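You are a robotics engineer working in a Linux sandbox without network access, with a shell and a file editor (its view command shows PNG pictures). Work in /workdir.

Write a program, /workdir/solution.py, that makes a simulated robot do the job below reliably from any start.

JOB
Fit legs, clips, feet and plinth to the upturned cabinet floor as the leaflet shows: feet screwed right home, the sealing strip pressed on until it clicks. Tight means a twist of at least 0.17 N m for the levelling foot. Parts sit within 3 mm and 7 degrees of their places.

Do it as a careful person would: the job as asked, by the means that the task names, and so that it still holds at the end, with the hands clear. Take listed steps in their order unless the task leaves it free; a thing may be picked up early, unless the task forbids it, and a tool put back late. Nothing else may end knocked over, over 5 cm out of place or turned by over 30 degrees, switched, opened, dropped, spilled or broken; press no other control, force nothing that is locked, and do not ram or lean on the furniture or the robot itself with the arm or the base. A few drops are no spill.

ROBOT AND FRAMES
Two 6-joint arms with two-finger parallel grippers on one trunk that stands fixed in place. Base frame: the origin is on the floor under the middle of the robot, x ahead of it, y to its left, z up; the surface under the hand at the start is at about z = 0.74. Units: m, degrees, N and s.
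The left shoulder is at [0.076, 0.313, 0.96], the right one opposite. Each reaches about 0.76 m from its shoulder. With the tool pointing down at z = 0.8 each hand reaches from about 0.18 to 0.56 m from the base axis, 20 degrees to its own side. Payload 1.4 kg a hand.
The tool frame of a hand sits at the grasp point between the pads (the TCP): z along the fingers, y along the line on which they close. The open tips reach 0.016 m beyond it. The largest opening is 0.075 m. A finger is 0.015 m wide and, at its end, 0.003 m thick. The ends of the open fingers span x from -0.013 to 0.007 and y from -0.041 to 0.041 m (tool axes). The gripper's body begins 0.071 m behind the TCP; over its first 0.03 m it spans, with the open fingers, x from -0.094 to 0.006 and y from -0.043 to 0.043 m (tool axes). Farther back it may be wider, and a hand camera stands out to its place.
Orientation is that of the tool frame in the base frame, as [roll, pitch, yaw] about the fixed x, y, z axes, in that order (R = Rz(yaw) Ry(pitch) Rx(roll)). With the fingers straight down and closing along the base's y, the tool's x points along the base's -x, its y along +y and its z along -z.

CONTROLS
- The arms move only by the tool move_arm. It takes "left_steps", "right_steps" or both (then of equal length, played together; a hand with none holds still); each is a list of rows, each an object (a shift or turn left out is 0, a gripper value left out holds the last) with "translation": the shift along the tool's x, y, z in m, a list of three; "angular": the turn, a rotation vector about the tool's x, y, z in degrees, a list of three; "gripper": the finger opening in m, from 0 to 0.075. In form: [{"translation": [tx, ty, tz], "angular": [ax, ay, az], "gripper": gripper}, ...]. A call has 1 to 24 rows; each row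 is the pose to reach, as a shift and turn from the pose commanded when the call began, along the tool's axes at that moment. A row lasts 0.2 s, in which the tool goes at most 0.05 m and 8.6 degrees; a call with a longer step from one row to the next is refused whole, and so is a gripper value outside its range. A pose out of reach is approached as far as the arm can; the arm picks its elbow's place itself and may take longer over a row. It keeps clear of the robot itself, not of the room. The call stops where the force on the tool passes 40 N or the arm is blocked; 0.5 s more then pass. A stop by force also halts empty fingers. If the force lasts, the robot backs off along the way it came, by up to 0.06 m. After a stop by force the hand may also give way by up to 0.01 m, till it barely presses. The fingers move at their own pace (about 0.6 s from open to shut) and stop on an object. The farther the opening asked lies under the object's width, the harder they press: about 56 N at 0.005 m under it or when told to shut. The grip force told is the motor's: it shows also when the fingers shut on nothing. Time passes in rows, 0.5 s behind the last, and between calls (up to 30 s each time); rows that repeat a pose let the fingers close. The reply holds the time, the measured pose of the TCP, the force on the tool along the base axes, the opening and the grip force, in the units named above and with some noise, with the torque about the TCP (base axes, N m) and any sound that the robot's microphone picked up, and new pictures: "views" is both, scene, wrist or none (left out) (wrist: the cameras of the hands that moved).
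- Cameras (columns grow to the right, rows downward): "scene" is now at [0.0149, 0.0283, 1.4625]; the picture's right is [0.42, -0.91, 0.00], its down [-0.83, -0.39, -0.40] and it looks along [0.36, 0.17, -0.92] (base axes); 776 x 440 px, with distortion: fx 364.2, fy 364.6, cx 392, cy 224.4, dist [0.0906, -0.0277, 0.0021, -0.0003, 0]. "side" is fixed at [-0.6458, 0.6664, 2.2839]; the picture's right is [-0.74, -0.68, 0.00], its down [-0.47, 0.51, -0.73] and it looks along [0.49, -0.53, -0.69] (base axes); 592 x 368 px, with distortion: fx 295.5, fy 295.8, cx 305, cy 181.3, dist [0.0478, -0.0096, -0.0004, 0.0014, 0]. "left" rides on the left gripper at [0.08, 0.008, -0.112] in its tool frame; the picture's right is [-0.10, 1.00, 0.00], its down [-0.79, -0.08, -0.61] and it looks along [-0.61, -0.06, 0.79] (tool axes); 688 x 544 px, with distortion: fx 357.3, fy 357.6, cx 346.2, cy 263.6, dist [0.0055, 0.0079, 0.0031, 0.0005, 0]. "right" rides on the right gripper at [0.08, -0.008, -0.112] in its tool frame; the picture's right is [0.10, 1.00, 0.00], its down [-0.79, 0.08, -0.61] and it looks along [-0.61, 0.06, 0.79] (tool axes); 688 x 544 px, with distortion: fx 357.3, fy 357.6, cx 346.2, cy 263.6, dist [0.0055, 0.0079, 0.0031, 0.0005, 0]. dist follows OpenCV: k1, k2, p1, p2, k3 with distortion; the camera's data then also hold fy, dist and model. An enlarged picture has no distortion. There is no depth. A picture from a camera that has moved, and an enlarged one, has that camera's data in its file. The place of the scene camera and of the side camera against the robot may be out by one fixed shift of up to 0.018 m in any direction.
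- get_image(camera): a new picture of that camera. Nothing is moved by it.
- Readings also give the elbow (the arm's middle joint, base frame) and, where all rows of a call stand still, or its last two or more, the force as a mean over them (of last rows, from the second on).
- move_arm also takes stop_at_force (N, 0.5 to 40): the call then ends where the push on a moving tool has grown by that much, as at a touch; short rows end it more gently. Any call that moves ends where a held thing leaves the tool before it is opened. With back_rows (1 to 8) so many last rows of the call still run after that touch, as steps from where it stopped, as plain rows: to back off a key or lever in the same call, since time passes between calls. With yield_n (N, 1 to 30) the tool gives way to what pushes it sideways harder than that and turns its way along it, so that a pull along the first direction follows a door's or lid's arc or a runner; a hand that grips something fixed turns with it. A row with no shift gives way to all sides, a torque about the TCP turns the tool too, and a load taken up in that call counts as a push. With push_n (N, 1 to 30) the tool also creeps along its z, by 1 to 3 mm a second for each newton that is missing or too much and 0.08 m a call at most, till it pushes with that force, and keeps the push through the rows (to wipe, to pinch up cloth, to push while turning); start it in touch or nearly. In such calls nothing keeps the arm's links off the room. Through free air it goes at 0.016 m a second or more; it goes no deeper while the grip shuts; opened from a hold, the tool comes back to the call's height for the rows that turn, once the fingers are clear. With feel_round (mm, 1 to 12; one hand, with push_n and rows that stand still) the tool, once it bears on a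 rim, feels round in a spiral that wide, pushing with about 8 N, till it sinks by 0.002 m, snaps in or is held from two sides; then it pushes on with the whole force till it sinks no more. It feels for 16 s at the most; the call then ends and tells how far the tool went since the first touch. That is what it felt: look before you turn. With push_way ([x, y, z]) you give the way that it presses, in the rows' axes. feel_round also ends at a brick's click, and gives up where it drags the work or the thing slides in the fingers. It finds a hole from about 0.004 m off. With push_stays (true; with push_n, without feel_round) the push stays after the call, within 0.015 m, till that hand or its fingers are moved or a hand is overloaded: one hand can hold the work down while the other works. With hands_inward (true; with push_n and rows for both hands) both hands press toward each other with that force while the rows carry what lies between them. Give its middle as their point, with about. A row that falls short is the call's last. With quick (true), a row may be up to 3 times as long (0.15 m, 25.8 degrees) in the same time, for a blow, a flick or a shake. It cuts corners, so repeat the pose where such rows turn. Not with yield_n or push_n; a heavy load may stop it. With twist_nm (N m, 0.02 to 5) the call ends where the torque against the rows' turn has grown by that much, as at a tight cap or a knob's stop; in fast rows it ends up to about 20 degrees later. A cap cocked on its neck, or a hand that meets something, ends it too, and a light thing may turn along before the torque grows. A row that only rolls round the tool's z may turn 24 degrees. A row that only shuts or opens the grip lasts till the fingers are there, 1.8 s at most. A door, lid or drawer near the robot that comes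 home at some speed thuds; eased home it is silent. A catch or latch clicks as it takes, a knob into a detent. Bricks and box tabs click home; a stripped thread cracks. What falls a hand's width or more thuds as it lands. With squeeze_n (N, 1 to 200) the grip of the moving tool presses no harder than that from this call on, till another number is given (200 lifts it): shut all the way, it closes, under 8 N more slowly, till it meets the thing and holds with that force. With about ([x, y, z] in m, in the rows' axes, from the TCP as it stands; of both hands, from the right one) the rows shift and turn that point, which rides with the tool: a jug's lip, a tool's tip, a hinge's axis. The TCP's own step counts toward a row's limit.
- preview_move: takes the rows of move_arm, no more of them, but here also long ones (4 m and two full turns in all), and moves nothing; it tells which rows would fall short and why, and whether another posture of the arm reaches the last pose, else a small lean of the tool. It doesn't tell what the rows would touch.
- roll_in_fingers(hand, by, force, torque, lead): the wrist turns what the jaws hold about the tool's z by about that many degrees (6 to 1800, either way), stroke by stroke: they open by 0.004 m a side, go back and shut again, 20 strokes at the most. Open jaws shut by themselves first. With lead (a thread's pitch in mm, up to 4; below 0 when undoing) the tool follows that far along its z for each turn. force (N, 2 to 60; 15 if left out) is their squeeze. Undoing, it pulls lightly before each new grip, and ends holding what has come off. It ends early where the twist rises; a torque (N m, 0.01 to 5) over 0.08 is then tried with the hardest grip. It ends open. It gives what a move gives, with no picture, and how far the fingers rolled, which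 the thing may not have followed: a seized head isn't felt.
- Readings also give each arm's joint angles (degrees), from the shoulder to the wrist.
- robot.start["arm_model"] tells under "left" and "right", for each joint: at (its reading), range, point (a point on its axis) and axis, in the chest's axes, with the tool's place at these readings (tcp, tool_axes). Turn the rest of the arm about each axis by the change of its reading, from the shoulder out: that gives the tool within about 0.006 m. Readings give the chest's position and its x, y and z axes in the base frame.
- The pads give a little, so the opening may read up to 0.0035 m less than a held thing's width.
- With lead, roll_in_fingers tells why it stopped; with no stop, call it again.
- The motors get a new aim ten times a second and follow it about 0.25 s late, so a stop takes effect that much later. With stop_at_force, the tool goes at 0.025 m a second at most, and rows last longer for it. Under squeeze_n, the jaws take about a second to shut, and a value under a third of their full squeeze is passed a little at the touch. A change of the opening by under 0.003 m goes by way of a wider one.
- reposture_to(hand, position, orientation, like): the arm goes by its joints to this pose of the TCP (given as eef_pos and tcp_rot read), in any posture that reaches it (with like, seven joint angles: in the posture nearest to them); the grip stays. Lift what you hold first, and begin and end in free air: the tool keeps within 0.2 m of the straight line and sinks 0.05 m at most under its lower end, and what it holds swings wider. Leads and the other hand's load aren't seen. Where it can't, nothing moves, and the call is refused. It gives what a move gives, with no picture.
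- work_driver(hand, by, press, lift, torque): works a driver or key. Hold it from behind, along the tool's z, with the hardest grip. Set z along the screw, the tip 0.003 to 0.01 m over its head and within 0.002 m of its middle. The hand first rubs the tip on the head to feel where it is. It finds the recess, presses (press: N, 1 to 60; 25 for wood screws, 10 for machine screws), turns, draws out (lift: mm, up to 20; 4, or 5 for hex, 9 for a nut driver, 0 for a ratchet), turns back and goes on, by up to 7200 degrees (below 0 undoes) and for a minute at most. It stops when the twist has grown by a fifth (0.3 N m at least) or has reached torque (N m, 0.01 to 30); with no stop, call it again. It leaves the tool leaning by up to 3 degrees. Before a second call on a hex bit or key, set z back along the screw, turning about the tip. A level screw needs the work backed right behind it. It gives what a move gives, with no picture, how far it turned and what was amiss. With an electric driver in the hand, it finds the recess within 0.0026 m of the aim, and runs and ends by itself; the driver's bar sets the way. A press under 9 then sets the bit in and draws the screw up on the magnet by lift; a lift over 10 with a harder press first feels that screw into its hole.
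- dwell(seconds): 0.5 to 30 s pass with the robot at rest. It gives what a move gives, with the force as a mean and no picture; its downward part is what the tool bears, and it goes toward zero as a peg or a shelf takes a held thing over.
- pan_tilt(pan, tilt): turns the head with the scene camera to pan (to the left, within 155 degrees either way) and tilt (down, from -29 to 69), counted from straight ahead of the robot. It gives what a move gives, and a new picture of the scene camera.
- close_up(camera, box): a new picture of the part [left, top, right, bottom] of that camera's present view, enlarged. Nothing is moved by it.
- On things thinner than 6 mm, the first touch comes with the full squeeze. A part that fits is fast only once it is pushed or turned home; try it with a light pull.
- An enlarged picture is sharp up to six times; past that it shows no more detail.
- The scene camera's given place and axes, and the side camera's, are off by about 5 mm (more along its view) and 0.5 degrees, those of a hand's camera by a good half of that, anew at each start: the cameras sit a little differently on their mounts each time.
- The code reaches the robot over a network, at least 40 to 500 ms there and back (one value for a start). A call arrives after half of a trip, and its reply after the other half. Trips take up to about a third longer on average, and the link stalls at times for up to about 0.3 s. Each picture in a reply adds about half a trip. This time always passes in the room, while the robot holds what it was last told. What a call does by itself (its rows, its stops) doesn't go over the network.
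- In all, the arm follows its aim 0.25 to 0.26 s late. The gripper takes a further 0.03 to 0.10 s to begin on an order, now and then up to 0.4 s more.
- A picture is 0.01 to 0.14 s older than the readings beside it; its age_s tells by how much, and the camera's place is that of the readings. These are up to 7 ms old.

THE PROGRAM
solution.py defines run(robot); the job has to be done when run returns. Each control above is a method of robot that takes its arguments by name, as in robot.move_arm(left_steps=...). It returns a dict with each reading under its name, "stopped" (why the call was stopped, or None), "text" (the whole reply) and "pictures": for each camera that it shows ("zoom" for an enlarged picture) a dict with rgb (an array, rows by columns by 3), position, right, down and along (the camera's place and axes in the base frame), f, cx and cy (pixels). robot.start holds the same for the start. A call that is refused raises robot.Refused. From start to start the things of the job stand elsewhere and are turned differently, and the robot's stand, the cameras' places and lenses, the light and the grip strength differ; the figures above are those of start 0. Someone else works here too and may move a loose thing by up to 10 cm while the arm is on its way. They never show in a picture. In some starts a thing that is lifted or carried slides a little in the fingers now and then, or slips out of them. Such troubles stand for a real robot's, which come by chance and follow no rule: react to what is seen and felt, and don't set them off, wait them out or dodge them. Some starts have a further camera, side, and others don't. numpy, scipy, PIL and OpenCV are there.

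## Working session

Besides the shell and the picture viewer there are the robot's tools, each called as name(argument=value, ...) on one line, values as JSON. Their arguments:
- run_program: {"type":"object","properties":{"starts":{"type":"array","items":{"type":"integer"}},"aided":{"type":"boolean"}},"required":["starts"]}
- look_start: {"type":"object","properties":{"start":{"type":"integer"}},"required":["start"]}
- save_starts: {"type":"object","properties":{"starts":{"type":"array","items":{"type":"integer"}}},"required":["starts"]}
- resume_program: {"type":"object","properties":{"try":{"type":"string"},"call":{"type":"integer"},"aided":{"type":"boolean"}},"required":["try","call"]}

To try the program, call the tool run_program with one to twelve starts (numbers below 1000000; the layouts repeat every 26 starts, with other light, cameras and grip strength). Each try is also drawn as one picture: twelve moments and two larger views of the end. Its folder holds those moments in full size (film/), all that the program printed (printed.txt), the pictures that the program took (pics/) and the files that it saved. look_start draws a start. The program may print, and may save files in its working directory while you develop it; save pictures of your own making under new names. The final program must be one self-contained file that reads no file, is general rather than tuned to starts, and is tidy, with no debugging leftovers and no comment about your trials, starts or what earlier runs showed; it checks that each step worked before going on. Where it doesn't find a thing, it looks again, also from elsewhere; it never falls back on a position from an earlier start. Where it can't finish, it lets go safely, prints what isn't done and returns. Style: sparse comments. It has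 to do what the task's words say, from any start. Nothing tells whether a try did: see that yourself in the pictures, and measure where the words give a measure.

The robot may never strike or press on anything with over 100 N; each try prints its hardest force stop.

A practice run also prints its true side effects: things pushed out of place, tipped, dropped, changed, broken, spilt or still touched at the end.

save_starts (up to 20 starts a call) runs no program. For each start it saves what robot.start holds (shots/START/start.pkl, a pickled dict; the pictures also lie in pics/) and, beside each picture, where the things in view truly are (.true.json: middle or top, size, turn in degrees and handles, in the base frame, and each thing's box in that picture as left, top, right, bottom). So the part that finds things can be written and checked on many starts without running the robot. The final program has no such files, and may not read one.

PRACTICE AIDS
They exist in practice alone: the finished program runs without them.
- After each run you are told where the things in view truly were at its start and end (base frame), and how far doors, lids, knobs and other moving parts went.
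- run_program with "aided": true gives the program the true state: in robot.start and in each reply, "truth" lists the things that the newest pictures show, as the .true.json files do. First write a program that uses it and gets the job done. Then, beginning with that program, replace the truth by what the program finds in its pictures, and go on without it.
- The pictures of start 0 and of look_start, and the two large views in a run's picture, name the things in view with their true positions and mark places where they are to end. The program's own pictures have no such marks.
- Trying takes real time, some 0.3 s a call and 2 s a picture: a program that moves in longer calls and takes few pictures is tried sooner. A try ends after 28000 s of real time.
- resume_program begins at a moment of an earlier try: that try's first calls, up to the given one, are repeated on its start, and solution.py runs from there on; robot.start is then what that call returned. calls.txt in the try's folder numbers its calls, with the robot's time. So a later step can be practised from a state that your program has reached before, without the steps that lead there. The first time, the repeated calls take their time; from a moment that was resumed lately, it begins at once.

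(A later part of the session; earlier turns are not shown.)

```bash
cd /workdir && wc -l src/*.py exp/*.py && cat src/job.py
```

```text
   295 src/arm.py
   267 src/find.py
   114 src/geo.py
   539 src/job.py
   125 src/parts.py
   216 src/plan.py
   171 src/shape.py
   281 src/vision.py
   310 src/world.py
   134 exp/base0.py
    10 exp/cal1.py
    38 exp/cal2.py
    43 exp/dev.py
    47 exp/dry.py
    17 exp/e1.py
    25 exp/e10.py
    24 exp/e2.py
    47 exp/e3.py
    32 exp/e4.py
    24 exp/e5.py
   111 exp/e6.py
    31 exp/e7.py
   138 exp/e8.py
    34 exp/e9.py
     3 exp/ed.py
    24 exp/ek1.py
     6 exp/fd0.py
    18 exp/fd1.py
    49 exp/fd2.py
     9 exp/fd3.py
    48 exp/fing.py
    57 exp/harness.py
    65 exp/kin0.py
    24 exp/lib.py
     9 exp/off.py
    22 exp/replay.py
    41 exp/sh1.py
   103 exp/shapes0.py
    14 exp/t1.py
    15 exp/t10.py
    25 exp/t11.py
     7 exp/t2.py
    20 exp/t3.py
    12 exp/t4.py
     5 exp/t5.py
     5 exp/t6.py
    11 exp/t7.py
     6 exp/t8.py
    19 exp/t9.py
    35 exp/tn1.py
    26 exp/tn2.py
    51 exp/util0.py
     5 exp/v1.py
     6 exp/v2.py
    13 exp/why.py
  3826 total


# ---------------------------------------------------------------- choosing what to do

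STANDS = {LEG: [I3, ry(94)], CLIP: [I3], FOOT: [I3], PLINTH: [I3], STRIP: [I3, rx(90), rx(-90)]}
MEETINGS = np.array([(0.36, -0.05, 1.0), (0.36, 0.08, 1.0), (0.43, 0.0, 1.02), (0.4, 0.05, 0.95)])


def fewest(costs, count):
    order = np.argsort(costs)[:count]
    return order[np.isfinite(costs[order])]


class Planner:
    """Weighs the ways to take a part up and bring it to a slot: straight, by setting it down, or from hand to hand."""

    def __init__(self, world):
        self.world, self.grasps, self.shunned = world, all_grasps(), []

    def costs(self, arm, poses, widths, terrain, rise=0.05):
        """The costs of any array of tool poses; those like a pose that gave trouble are dearer."""
        flat = poses.reshape(-1, 4, 4)
        costs = pose_costs(arm, flat, np.broadcast_to(widths, poses.shape[:-2]).ravel(), terrain, rise)
        costs += 8 * np.maximum((root(arm.hand)[1] - flat[:, 1, 3]) * -SIDE[arm.hand], 0)
        for T in (T for other, T in self.shunned if other is arm):
            apart = np.linalg.norm((flat - T)[:, :3] / [0.5, 0.5, 0.5, 0.04], axis=(1, 2))
            costs += 6 * np.exp(-apart ** 2)
        return costs.reshape(poses.shape[:-2])

    def fitting(self, arm, slot, poses, widths, terrain):
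        return self.costs(arm, slot.pose @ poses, widths, terrain, (slot.stages[0] + 15) * MM)

    def finishes(self, slots, terrain):
        """For each arm and grasp, the cost of fitting a part that is held so."""
        grasps = self.grasps[slots[0].shape]
        return {arm: grasps.costs + np.min([self.fitting(arm, slot, grasps.poses, grasps.widths, terrain)[grasps.alike]
                                            for slot in slots], (0, 1)) for arm in self.world.arms.values()}

    def rests(self, shape, terrain, finishes):
        """Poses in which a part can be set down on a free, flat spot, and what it costs to go on from there."""
        count, grasps = 3000, self.grasps[shape]
        poses = np.array([pose(rz(DICE.uniform(0, 360)) @ STANDS[shape][i % len(STANDS[shape])]) for i in range(count)])
        poses[:, :2, 3] = np.array([0.2, self.world.floor.pose[1, 3] - 0.45]) + DICE.random((count, 2)) * [0.42, 0.9]
        spots = carried(poses, surface(shape))
        top = terrain.height(spots, 6).max(1)
        poses[:, 2, 3] = top - spots[..., 2].min(1)
        on_table = (spots[..., :2] > self.world.extent[0] + 0.03).all((1, 2))
        poses = poses[on_table & (top - terrain.height(spots).min(1) < MM) & (top < TABLE_Z + 0.02)][:250]
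        onward = np.full(len(poses), 60.0)
        for arm, finish in finishes.items():
            some = fewest(finish + DICE.random(len(finish)) * 3, 70)
            again = self.costs(arm, poses[:, None] @ grasps.poses[some], grasps.widths[some], terrain)
            onward = np.minimum(onward, (again + finish[some]).min(1, initial=np.inf))
        return poses, onward + 4

    def meeting(self, shape, giver, grasp, width, terrain, finishes):
        """The cost of handing a part over, its pose for that, and the grasp of the hand that takes it."""
        taker, grasps = self.world.other(giver), self.grasps[shape]
        finish = np.minimum(finishes[taker], finishes[giver] + 20)
        hand = Solids([Frame(grasp, None, HAND)] + [Frame(grasp @ at(0, side * (width + more) / 2 / MM), None, finger.shape)
                                                   for side, finger in zip((-1, 1), giver.fingers) for more in (0, 0.02)])
        some = fewest(finish, 500)
        points = carried(grasps.poses[some], hand_points(grasps.widths[some], grasps.widths[some] + 0.02))
        clear = np.min([hand.distance((points - back * grasps.poses[some, None, :3, 2]).reshape(-1, 3), 0.04)
                        .reshape(points.shape[:2]).min(1) for back in (0, 0.03)], 0)
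        costs = np.where(clear > 0.004, finish[some] + 0.05 / np.maximum(clear, MM), np.inf)
        best = fewest(costs + DICE.random(len(costs)), 50)
        some, costs = some[best], costs[best]
        poses = np.tile(np.eye(4), (2500, 1, 1))
        poses[:, :3, :3] = Rotation.random(len(poses), random_state=DICE).as_matrix()
        poses[:, :3, 3] = DICE.choice(MEETINGS, len(poses)) - poses[:, :3, :3] @ shape.middle

        def strain(arm, tools):
            room = np.minimum(arm.roughly(tools)[1], arm.roughly(tools @ at(z=-60))[1])
            return np.where(room > 6, 25 / np.maximum(room, 6), np.inf)

        given = strain(giver, poses @ grasp)
        poses, given = poses[fewest(given, 600)], given[fewest(given, 600)]
        costs = given[:, None] + strain(taker, poses[:, None] @ grasps.poses[some]) + costs
        for i, j in zip(*np.unravel_index(fewest(costs.ravel(), 400), costs.shape)):
            tools = poses[i] @ np.array([grasp, grasps.poses[some[j]]])
            spots = [*carried(tools, hand_points(OPEN, OPEN)), apply(poses[i], surface(shape))]
            wrists = carried(tools, -TOOL[None])
            if terrain.room(np.concatenate(spots), 0.024) > 0 and np.linalg.norm(wrists[0] - wrists[1]) > 0.16:
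                return costs[i, j] + 6, poses[i], some[j]
        return np.inf, None, None

    def pick(self, part, slots, near=None, straight=False):
        """The cost, the arm and the grasp of the best way to take a part up."""
        grasps, terrain = self.grasps[part.shape], self.world.terrain(part)
        finishes, tools = self.finishes(slots, terrain), part.pose @ grasps.poses
        takes = {arm: self.costs(arm, tools, grasps.widths, terrain) for arm in finishes}
        if near is not None:
            takes[near] += np.linalg.norm(tools[:, :3, :3] - near.pose[:3, :3], axis=(1, 2)).clip(0, 0.7) * 4 - 3
        options = [((takes[arm] + finishes[arm]).min(), arm, (takes[arm] + finishes[arm]).argmin()) for arm in takes]
        if min(option[0] for option in options) > 18 and not straight:
            rests, onward = self.rests(part.shape, terrain, finishes)
            for arm, take in takes.items():
                take = take + grasps.costs
                some = fewest(take + 2 * DICE.random(len(take)), 40)
                puts = self.costs(arm, rests[:, None] @ grasps.poses[some], grasps.widths[some], terrain)
                options += [(take[i] + cost, arm, i) for i, cost in zip(some, (puts + onward[:, None]).min(0, initial=np.inf))]
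                options += [(take[i] + self.meeting(part.shape, arm, grasps.poses[i], grasps.widths[i], terrain, finishes)[0],
                             arm, i) for i in some[:16:2]]
        return min(options, key=lambda option: option[0])

    def scoop(self, part):
        """For a plinth that lies on its brackets: the arm, its pose with one fingertip under an edge, and the grasp."""
        terrain, options = self.world.terrain(part), []
        for arm, edge, x, dip, flip in itertools.product(self.world.arms.values(), (0, 100), range(-60, 61, 15),
                                                         range(24, 47, 4), (0, 180)):
            way = unit((50 - edge) * part.pose[:3, 2] * [1, 1, 0])
            R = np.stack([np.cross(UP, way), UP, way], 1) @ rx(dip)
            tip = np.append(apply(part.pose, np.array([x, 0, edge]) * MM)[:2], TABLE_Z + 0.0045) + 0.012 * way
            T = pose(R, tip) @ at(0, OPEN / 2 / MM, -14.7) @ pose(rz(flip))
            spots = np.concatenate([apply(shifted(T, -back * way), hand_points(OPEN, OPEN)[PROBE[:, 2] < 0]) for back in (0, 0.02)])
            room = min(arm.roughly(T)[1], arm.roughly(shifted(T, 0.05 * UP - 0.02 * way))[1])
            if room > 3 and terrain.room(spots, 0.002) > 0:
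                grasps = [at(x, -8, abs(edge - 8)) @ pose(ry(1.8 * edge) @ rz(turn)) for turn in (0, 180)]
                grasp = min(grasps, key=lambda grasp: gap(part.pose @ grasp, T)[1])
                options.append((dip / 6 + abs(x) / 25 + 12 / room - 100 * terrain.room(spots, 0.002), arm, T, way, grasp))
        if not options:
            raise Trouble('no finger fits under the plinth')
        return min(options, key=lambda option: option[0])[1:]

    def strokes(self, foot):
        """The arm that can turn a foot farthest in one stroke, and the grasps along that stroke."""
        terrain, options = self.world.terrain(foot), []
        for arm, tilt in itertools.product(self.world.arms.values(), range(-60, 61, 10)):
            grasps = np.array([at(z=24) @ pose(rz(-turn) @ ry(180 - tilt)) @ at(z=-3) for turn in range(0, 360, 6)])
            tools = pose(None, foot.pose[:3, 3]) @ grasps
            good = np.tile((self.costs(arm, tools, 0.055, terrain, 0.04) < 11) & (arm.roughly(tools)[1] > 7), 2)
            for first in range(len(grasps)):
                count = np.append(good[first:first + 40], False).argmin()
                options.append((count * (1 - abs(tilt) / 200), arm, np.roll(grasps, -first, 0)[:count]))
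        _, arm, grasps = max(options, key=lambda option: option[0])
        if len(grasps) < 6:
            raise Trouble('no hand can turn the foot')
        return arm, grasps


# ---------------------------------------------------------------- the job

THREAD, PITCH = 9.0, 3.0
STAGES = {LEG: (20, 12, 1, -3), CLIP: (77, 66, 28, 16, 1, -3), FOOT: (9, 3, -2), PLINTH: (34, 23, 12, 1, -4),
          STRIP: (15, 6)}


class Slot:
    """A part's place on the floor. It is lowered there through the stages (mm); a foot or strip is then made fast."""

    def __init__(self, world, shape, seat):
        self.world, self.shape, self.seat, self.stages = world, shape, seat, STAGES[shape]
        self.fill(None)

    def fill(self, part):
        self.part, self.turned, self.done = part, 0.0, part is not None and self.shape not in (FOOT, STRIP)
        if part is not None:
            part.put(self.pose, self.world.floor)

    @property
    def pose(self):
        return self.world.floor.pose @ self.seat @ at(z=THREAD * (self.shape is FOOT))

    def holds(self, part):
        offset = apply(inv(self.pose), part.middle) / MM - part.shape.middle / MM
        low, high = {FOOT: (-THREAD - 3, 3), STRIP: (-3, 9)}.get(self.shape, (-3, 3))
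        return (np.linalg.norm(offset[:2]) < 3 and low < offset[2] < high
                and turn_between(self.shape, part.pose, self.pose) < 7 + 3 * (self.shape is FOOT))


class Job:
    def __init__(self, robot):
        self.world = World(robot)
        self.planner = Planner(self.world)
        self.slots, self.attempt = [], None
        for shape, seats in ((LEG, [at(x, y, LEG_SEAT) for x, y in SOCKETS]),
                             (CLIP, [at(x, y, LEG_SEAT + CLIP_SEAT) for x, y in SOCKETS[:2]]),
                             (FOOT, [at(x, y, LEG_SEAT + FOOT_SEAT) for x, y in SOCKETS]),
                             (PLINTH, [PLINTH_SEAT]), (STRIP, [PLINTH_SEAT @ STRIP_SEAT])):
            self.slots += [Slot(self.world, shape, seat) for seat in seats]

    def take_stock(self):
        self.world.survey()
        for slot in self.slots:
            if slot.part not in self.world.parts:
                slot.fill(next((part for part in self.world.loose(slot.shape) if slot.holds(part)), None))

    def advance(self):
        """Does the next step in the leaflet's order."""
        shape = next(slot.shape for slot in self.slots if not slot.done)
        slots = [slot for slot in self.slots if slot.shape is shape and not slot.done]
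        laden = [arm for arm in self.world.arms.values() if arm.load is not None]
        started = [slot for slot in slots if slot.part is not None]
        if laden:
            self.deliver(laden[0], slots)
        elif started:
            (self.screw if shape is FOOT else self.click)(started[0])
        else:
            self.fetch(slots)

    def fetch(self, slots):
        world, planner, shape = self.world, self.planner, slots[0].shape
        if not world.loose(shape):
            raise Trouble(f'no {NAME[shape]} is to be seen')
        for straight in (True, False):
            (cost, arm, _), part = min(((planner.pick(part, slots, straight=straight), part) for part in world.loose(shape)),
                                       key=lambda plan: plan[0][0])
            if cost < 18:
                break
        LOG('FETCH', NAME[shape], part.middle, arm.hand, 'cost %.1f' % cost, TRUTH(part))  #D
        if not np.isfinite(cost):
            arm = min(world.arms.values(), key=lambda arm: np.linalg.norm(part.middle - root(arm.hand)))
        studies = world.visit(arm, part)
        if shape is PLINTH and part.pose[2, 1] < -0.8:
            return self.scoop(part, studies)
        near = None
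        for _ in range(5):
            cost, arm, index = planner.pick(part, slots, near)
            if not np.isfinite(cost):
                raise Trouble(f'no way to take up the {NAME[shape]}')
            grasp, width = planner.grasps[shape].poses[index], planner.grasps[shape].widths[index]
            above = shifted(part.pose @ grasp, 0.05 * way_out(part.pose @ grasp))
            distance, turn = gap(arm.pose, above)
            LOG('plan', arm.hand, 'cost %.1f' % cost, 'grasp', grasp[:3, 3] * 1e3, 'tilt in part %.0f world %.0f' % (angle(grasp[:3, 2], -UP), angle(above[:3, 2], -UP)), 'gap %.0f %.0f' % (distance * 1e3, turn))  #D
            self.attempt = arm, part.pose @ grasp
            if near is arm and distance < 0.025 and turn < 25:
                return self.take(arm, part, grasp, width)
            world.park(world.other(arm))
            world.travel(arm, above, OPEN, views='wrist')
            world.examine(arm, part, studies)
            near = arm
        raise Trouble(f'the {NAME[shape]} does not hold still')

    def take(self, arm, part, grasp, width):
        T = part.pose @ grasp
        above, close = (shifted(T, rise * way_out(T)) for rise in (0.05, 0.025))
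        arm.line(above, grip=width + PLAY_ROOM, rest=0)
        arm.exit = [above]
        arm.line(close)
        arm.correct(close, np.zeros(3))
        arm.line(T, 0.007)
        LOG('at', tw(T, arm.pose), arm.force)  #D
        if np.linalg.norm(arm.pose[:3, 3] - T[:3, 3]) > 0.006:
            raise Trouble(f'the fingers did not get round the {NAME[part.shape]}')
        self.shut(arm, part, grasp, width)
        self.lift(arm)

    def shut(self, arm, part, grasp, width):
        arm.grip(0.0)
        LOG('shut %.1f of %.1f' % (arm.width * 1e3, width * 1e3), arm.grip_force, arm.force)  #D
        if not -0.005 < arm.width - width < 0.003:
            raise Trouble(f'the fingers did not shut on the {NAME[part.shape]} as they should')
        arm.hold(part, grasp)

    def lift(self, arm):
        spots = apply(arm.load.pose, surface(arm.load.shape))
        buried = (self.world.terrain().height(spots, 2) - spots[:, 2]).max()
        arm.exit = [shifted(arm.pose, np.clip(buried + 0.015, 0.045, 0.1) * UP)]
        arm.withdraw(views='wrist')
        self.world.check_load(arm)

    def scoop(self, part, studies):
        world = self.world
        for _ in range(2):
            arm, T, way, grasp = self.planner.scoop(part)
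            above = shifted(T, 0.05 * UP - 0.02 * way)
            if gap(arm.pose, above)[0] > 0.015:
                world.park(world.other(arm))
                world.travel(arm, above, OPEN, views='wrist')
                world.examine(arm, part, studies)
        arm, T, way, grasp = self.planner.scoop(part)
        before = shifted(T, -0.02 * way)
        arm.exit = [shifted(before, 0.05 * UP), shifted(before, 0.004 * UP)]
        arm.line(arm.exit[1])
        arm.settle(arm.exit[1])
        arm.line(before, 0.003)
        arm.line(T, 0.004)
        LOG('under', tw(T, arm.pose), arm.force)  #D
        arm.grip(0.0)
        LOG('shut %.1f' % (arm.width * 1e3), arm.grip_force, arm.force)  #D
        if not 0.012 < arm.width < 0.026:
            raise Trouble('the fingers did not shut on the plinth as they should')
        arm.hold(part, grasp)
        arm.exit = [shifted(T, 0.07 * UP)]
        arm.withdraw(views='wrist')
        world.check_load(arm)

    def deliver(self, arm, slots):
        world, planner, part = self.world, self.planner, arm.load
        terrain, shape = world.terrain(), part.shape
        world.park(world.other(arm))
        slots = [slot for slot in slots if slot.shape is shape and slot.part is None]
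        same, options = np.array(SAME[shape]), []
        for slot in slots:
            costs = planner.fitting(arm, slot, same @ arm.grasp, arm.width + 0.002, terrain)
            options.append((costs.min(), self.insert, slot, same[costs.argmin()]))
        if min([option[0] for option in options], default=np.inf) > 16:
            finishes = planner.finishes(slots, terrain) if slots else {}
            rests, onward = planner.rests(shape, terrain, finishes)
            costs = planner.costs(arm, rests @ arm.grasp, arm.width + 0.002, terrain) + onward
            if len(rests):
                options.append((costs.min(), self.set_down, rests[costs.argmin()]))
            if slots:
                cost, *meeting = planner.meeting(shape, arm, arm.grasp, arm.width, terrain, finishes)
                options.append((cost, self.hand_over, *meeting))
        cost, action, *how = min(options, key=lambda option: option[0], default=(np.inf, None))
        LOG('DELIVER', NAME[shape], arm.hand, [(o[1].__name__, round(float(o[0]), 1)) for o in options])  #D
        if not np.isfinite(cost):
            raise Trouble(f'no place for the {NAME[shape]}')
        action(arm, *how)

    def release(self, arm):
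        """Lets the part go where it is, and lifts the hand."""
        part, arm.load, T = arm.load, None, arm.pose
        part.put(part.pose)
        arm.exit, arm.trim = [shifted(T, 0.055 * way_out(T))], np.zeros(6)
        arm.follow([T])
        arm.grip(arm.width + PLAY_ROOM + 0.003)
        arm.withdraw(views='wrist')

    def set_down(self, arm, rest):
        part = arm.load
        self.attempt = arm, rest @ arm.grasp
        self.world.travel(arm, shifted(rest, 0.035 * UP) @ inv(part.local), views='wrist')
        self.world.check_load(arm)
        arm.exit = [arm.pose]
        arm.line(shifted(rest, 0.008 * UP) @ inv(part.local))
        arm.line(shifted(rest, -0.002 * UP) @ inv(part.local), 0.003)
        self.release(arm)

    def hand_over(self, giver, meeting, index):
        world, part, taker = self.world, giver.load, self.world.other(giver)
        grasp, width = (values[index] for values in (self.planner.grasps[part.shape].poses, self.planner.grasps[part.shape].widths))
        world.travel(giver, meeting @ inv(part.local), views='wrist')
        world.check_load(giver, part.shape is PLINTH)
        if turn_between(part.shape, part.pose, meeting) > 25:
            return
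        world.travel(taker, part.pose @ grasp @ at(z=-55), OPEN, views='wrist')
        taker.exit, view, held = [taker.pose], world.look(taker), part.local
        part.expect(round_middle(part, 1.5, 4))
        share, _ = world.refit([view], part, 2 * part.spread)
        T, part.local = part.pose @ grasp, held
        if share < 0.45:
            raise Trouble(f'the {taker.hand} hand does not see the {NAME[part.shape]}')
        taker.line(T @ at(z=-25), grip=width + 0.02)
        taker.correct(T @ at(z=-25), np.zeros(3))
        taker.line(T, 0.007)
        LOG('reach', tw(T, taker.pose), taker.force)  #D
        self.shut(taker, part, grasp, width)
        giver.load, giver.exit, taker.exit = None, [giver.pose @ at(z=-60)], []
        giver.grip(giver.width + 0.02)
        giver.withdraw()
        world.park(giver)
        world.check_load(taker)

    def insert(self, arm, slot, same):
        world, part, (entry, *stages) = self.world, arm.load, slot.stages
        self.attempt = arm, slot.pose @ same @ arm.grasp
        aside = -12 * (part.shape is PLINTH)

        def tool(rise, y=0.0, turn=0.0, x=0.0):
            return slot.pose @ at(x, y, rise) @ pose(rz(turn)) @ same @ inv(part.local)

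        def point():
            return apply(part.local @ inv(same), np.zeros(3))

        def stuck(rise):
            height = apply(inv(slot.pose) @ arm.pose, point())[2] / MM
            LOG('  stage', rise, tw(slot.pose, part.pose @ inv(same)), 'F', arm.force, 'M', arm.moment, HEARD(arm))  #D
            return height > max(rise, 0) + 2.8

        def lower():
            for rise in stages:
                arm.line(tool(rise), 0.003)
                for radius in (1.2, 2.2):
                    if stuck(rise):
                        arm.follow([tool(rise, radius * math.sin(t), radius * 0.05 / part.shape.radius * math.sin(2.5 * t),
                                         radius * math.cos(t)) for t in np.arange(20) * math.pi / 5] + [tool(rise)])
                if stuck(rise):
                    return False
            return True

        world.travel(arm, tool(entry + 15, 2 * aside), views='wrist')
        world.check_load(arm, part.shape is PLINTH)
        if turn_between(part.shape, part.pose, slot.pose) > 12 or gap(part.pose @ inv(same), slot.pose)[1] > 20:
            return
        arm.exit = [tool(entry + 15, 2 * aside), tool(entry + 2, aside), tool(entry + 2)]
        arm.line(arm.exit[1], 0.005)
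        for _ in range(3):
            arm.line(tool(entry + 2), 0.005)
            arm.settle(tool(entry + 2), point())
            world.check_load(arm)
            arm.line(tool(entry), 0.005)
            arm.settle(tool(entry), point())
            LOG('  entry', tw(slot.pose, part.pose @ inv(same)), 'F', arm.force)  #D
            if lower():
                break
        else:
            raise Trouble(f'the {NAME[part.shape]} does not go in')
        self.release(arm)
        views = world.views_of(arm, part)
        part.put(slot.pose @ same)
        part.expect(spreads(1.5, (0.8, 0.8, 5)))
        share, _ = world.refit(views, part, spreads(2, (2, 2, 6)))
        if share < 0.45 or not slot.holds(part):
            raise Trouble(f'the {NAME[part.shape]} is not in its place')
        slot.fill(part)
        LOG('FITTED', NAME[part.shape], TRUTH(part))  #D

    def screw(self, slot):
        """Turns a foot in strokes until it is home, and tries it once more."""
        world, foot, firm = self.world, slot.part, False
        arm, grasps = self.planner.strokes(foot)
        LOG('SCREW', arm.hand, len(grasps) * 6, 'tilt %.0f' % angle(grasps[0][:3, 2], -UP))  #D

        def tool(index, sink=0.0):
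            return pose(None, foot.pose[:3, 3] - sink * MM * UP) @ grasps[index]

        self.attempt = arm, tool(0)
        world.park(world.other(arm))
        world.travel(arm, shifted(tool(0), 0.035 * UP), 0.066, views='wrist')
        world.look(arm)
        for _ in range(45):
            arm.exit = [shifted(tool(0), 0.04 * UP)]
            arm.line(tool(0), 0.008, views='wrist')
            world.look(arm)
            arm.settle(tool(0), within=MM)
            arm.grip(0.0)
            if not 0.043 < arm.width < 0.052:
                raise Trouble('the fingers did not shut on the foot as they should')
            start, slow = arm.pose, slot.turned > 360 * (THREAD - 1.2) / PITCH
            count = len(grasps) if slow else min(len(grasps), int(360 * (THREAD - 1.2) / PITCH - slot.turned) // 6 + 4)
            path = [tool(i, 1.2 + PITCH * i / 60) for i in range(count)]
            try:
                arm.follow(path, pace=0.3 if slow else 1, twist_nm=0.22)
                stopped = False
            except Stopped:
                stopped = True
            turn = (20 - heading((arm.pose @ inv(start))[:3, 0])) % 360 - 20
            slot.turned += turn
            LOG('  stroke %.0f total %.0f' % (turn, slot.turned), 'w %.1f' % (arm.width * 1e3), 'F', arm.force, 'M', arm.moment, arm.reply['stopped'], HEARD(arm))  #D
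            foot.local = slot.seat @ at(z=max(THREAD - PITCH * slot.turned / 360, 0))
            arm.exit = [shifted(arm.pose, 0.04 * UP)]
            arm.grip(0.066)
            if arm.adrift:
                arm.anchor()
            if stopped and firm and turn < 20:
                break
            if slot.turned > 1900:
                slot.turned = 0.0
                raise Trouble('the foot does not go down its thread')
            firm = stopped
            world.floor.spread = world.floor.spread + level(*((3, 5) if stopped else (0.3, 0.7)))
            arm.follow([tool(i) for i in range(min(int(turn / 6), count - 1), -1, -1)], rest=0)
        arm.withdraw(views='wrist')
        world.floor.spread = world.floor.spread + level(3, 5)
        view, foot.local = world.look(arm), slot.seat
        foot.expect(spreads(1, (0.5, 0.5, 4)))
        share, _ = world.refit([view], foot, spreads(1, (1, 1, 4)))
        if share < 0.45 or not firm or foot.local[2, 3] - slot.seat[2, 3] > 0.0025:
            raise Trouble('the foot is not right home')
        foot.local, slot.done = slot.seat, True
        LOG('TIGHT', TRUTH(foot))  #D

    def click(self, slot):
        """Presses the strip on with shut fingers."""
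        world, strip = self.world, slot.part
        terrain = world.terrain()
        for x in (0, -90, 90):
            tools = np.array([slot.pose @ at(x, 0, 14) @ pose(rz(turn) @ ry(180 - tilt)) @ at(z=-14.7)
                              for turn in range(0, 360, 15) for tilt in (0, -15, 15, -30, 30)])
            costs = {arm: self.planner.costs(arm, pose(None, 0.012 * UP) @ tools, 0.0, terrain) + 20 * (1 + tools[:, 2, 2])
                     for arm in world.arms.values()}
            arm = min(costs, key=lambda arm: costs[arm].min())
            T = tools[costs[arm].argmin()]
            self.attempt, arm.heard = (arm, T), ''
            world.park(world.other(arm))
            world.travel(arm, shifted(T, 0.03 * UP), 0.0, views='wrist')
            world.look(arm)
            arm.exit = [shifted(T, 0.03 * UP)]
            arm.line(shifted(T, 0.012 * UP))
            arm.settle(shifted(T, 0.012 * UP), (0, 0, 0.0147))
            arm.line(T, 0.003)
            for force in (10, 20, 28, 34):
                arm.press(T, -force * UP, (0, 0, 0.0147))
                LOG('  press', x, force, tw(T, arm.pose), 'F', arm.force, HEARD(arm))  #D
            arm.line(T)
            arm.withdraw()
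        slot.done = True

    def recover(self):
        """Brings the hands back into free air after a trouble."""
        self.planner.shunned += [self.attempt] * (self.attempt is not None)
        self.attempt = None
        for arm in self.world.arms.values():
            part, arm.load = arm.load, None
            arm.grip(0.0 if part else arm.width + (PLAY_ROOM + 0.003) * (arm.grip_force > 3))
            if part and arm.width > 0.006:
                arm.load = part
            elif part:
                self.world.parts.remove(part)
            if arm.adrift and not arm.exit:
                arm.exit = [shifted(arm.pose, 0.02 * UP)]
            arm.withdraw()

    def run(self):
        for arm in self.world.arms.values():
            if arm.adrift:
                arm.anchor()
        troubles, unsure, shaken = 0, self.world.floor is None, False
        for _ in range(150):
            try:
                if shaken:
                    self.recover()
                    shaken = False
                if unsure or all(slot.done for slot in self.slots):
                    self.take_stock()
                    unsure = False
                if all(slot.done for slot in self.slots):
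                    break
                CHECKPOINT(self)  #D
                self.attempt = None
                self.advance()
            except (Trouble, self.world.robot.Refused) as trouble:
                print('Trouble:', trouble)
                ONTROUBLE(self)  #D
                troubles, unsure, shaken = troubles + 1, True, True
                if troubles > PATIENCE:
                    break
        left = [NAME[slot.shape] for slot in self.slots if not slot.done]
        print('Not done: ' + ', '.join(left) if left else 'All parts are fitted.')


PATIENCE = 25


def run(robot):
    Job(robot).run()
```

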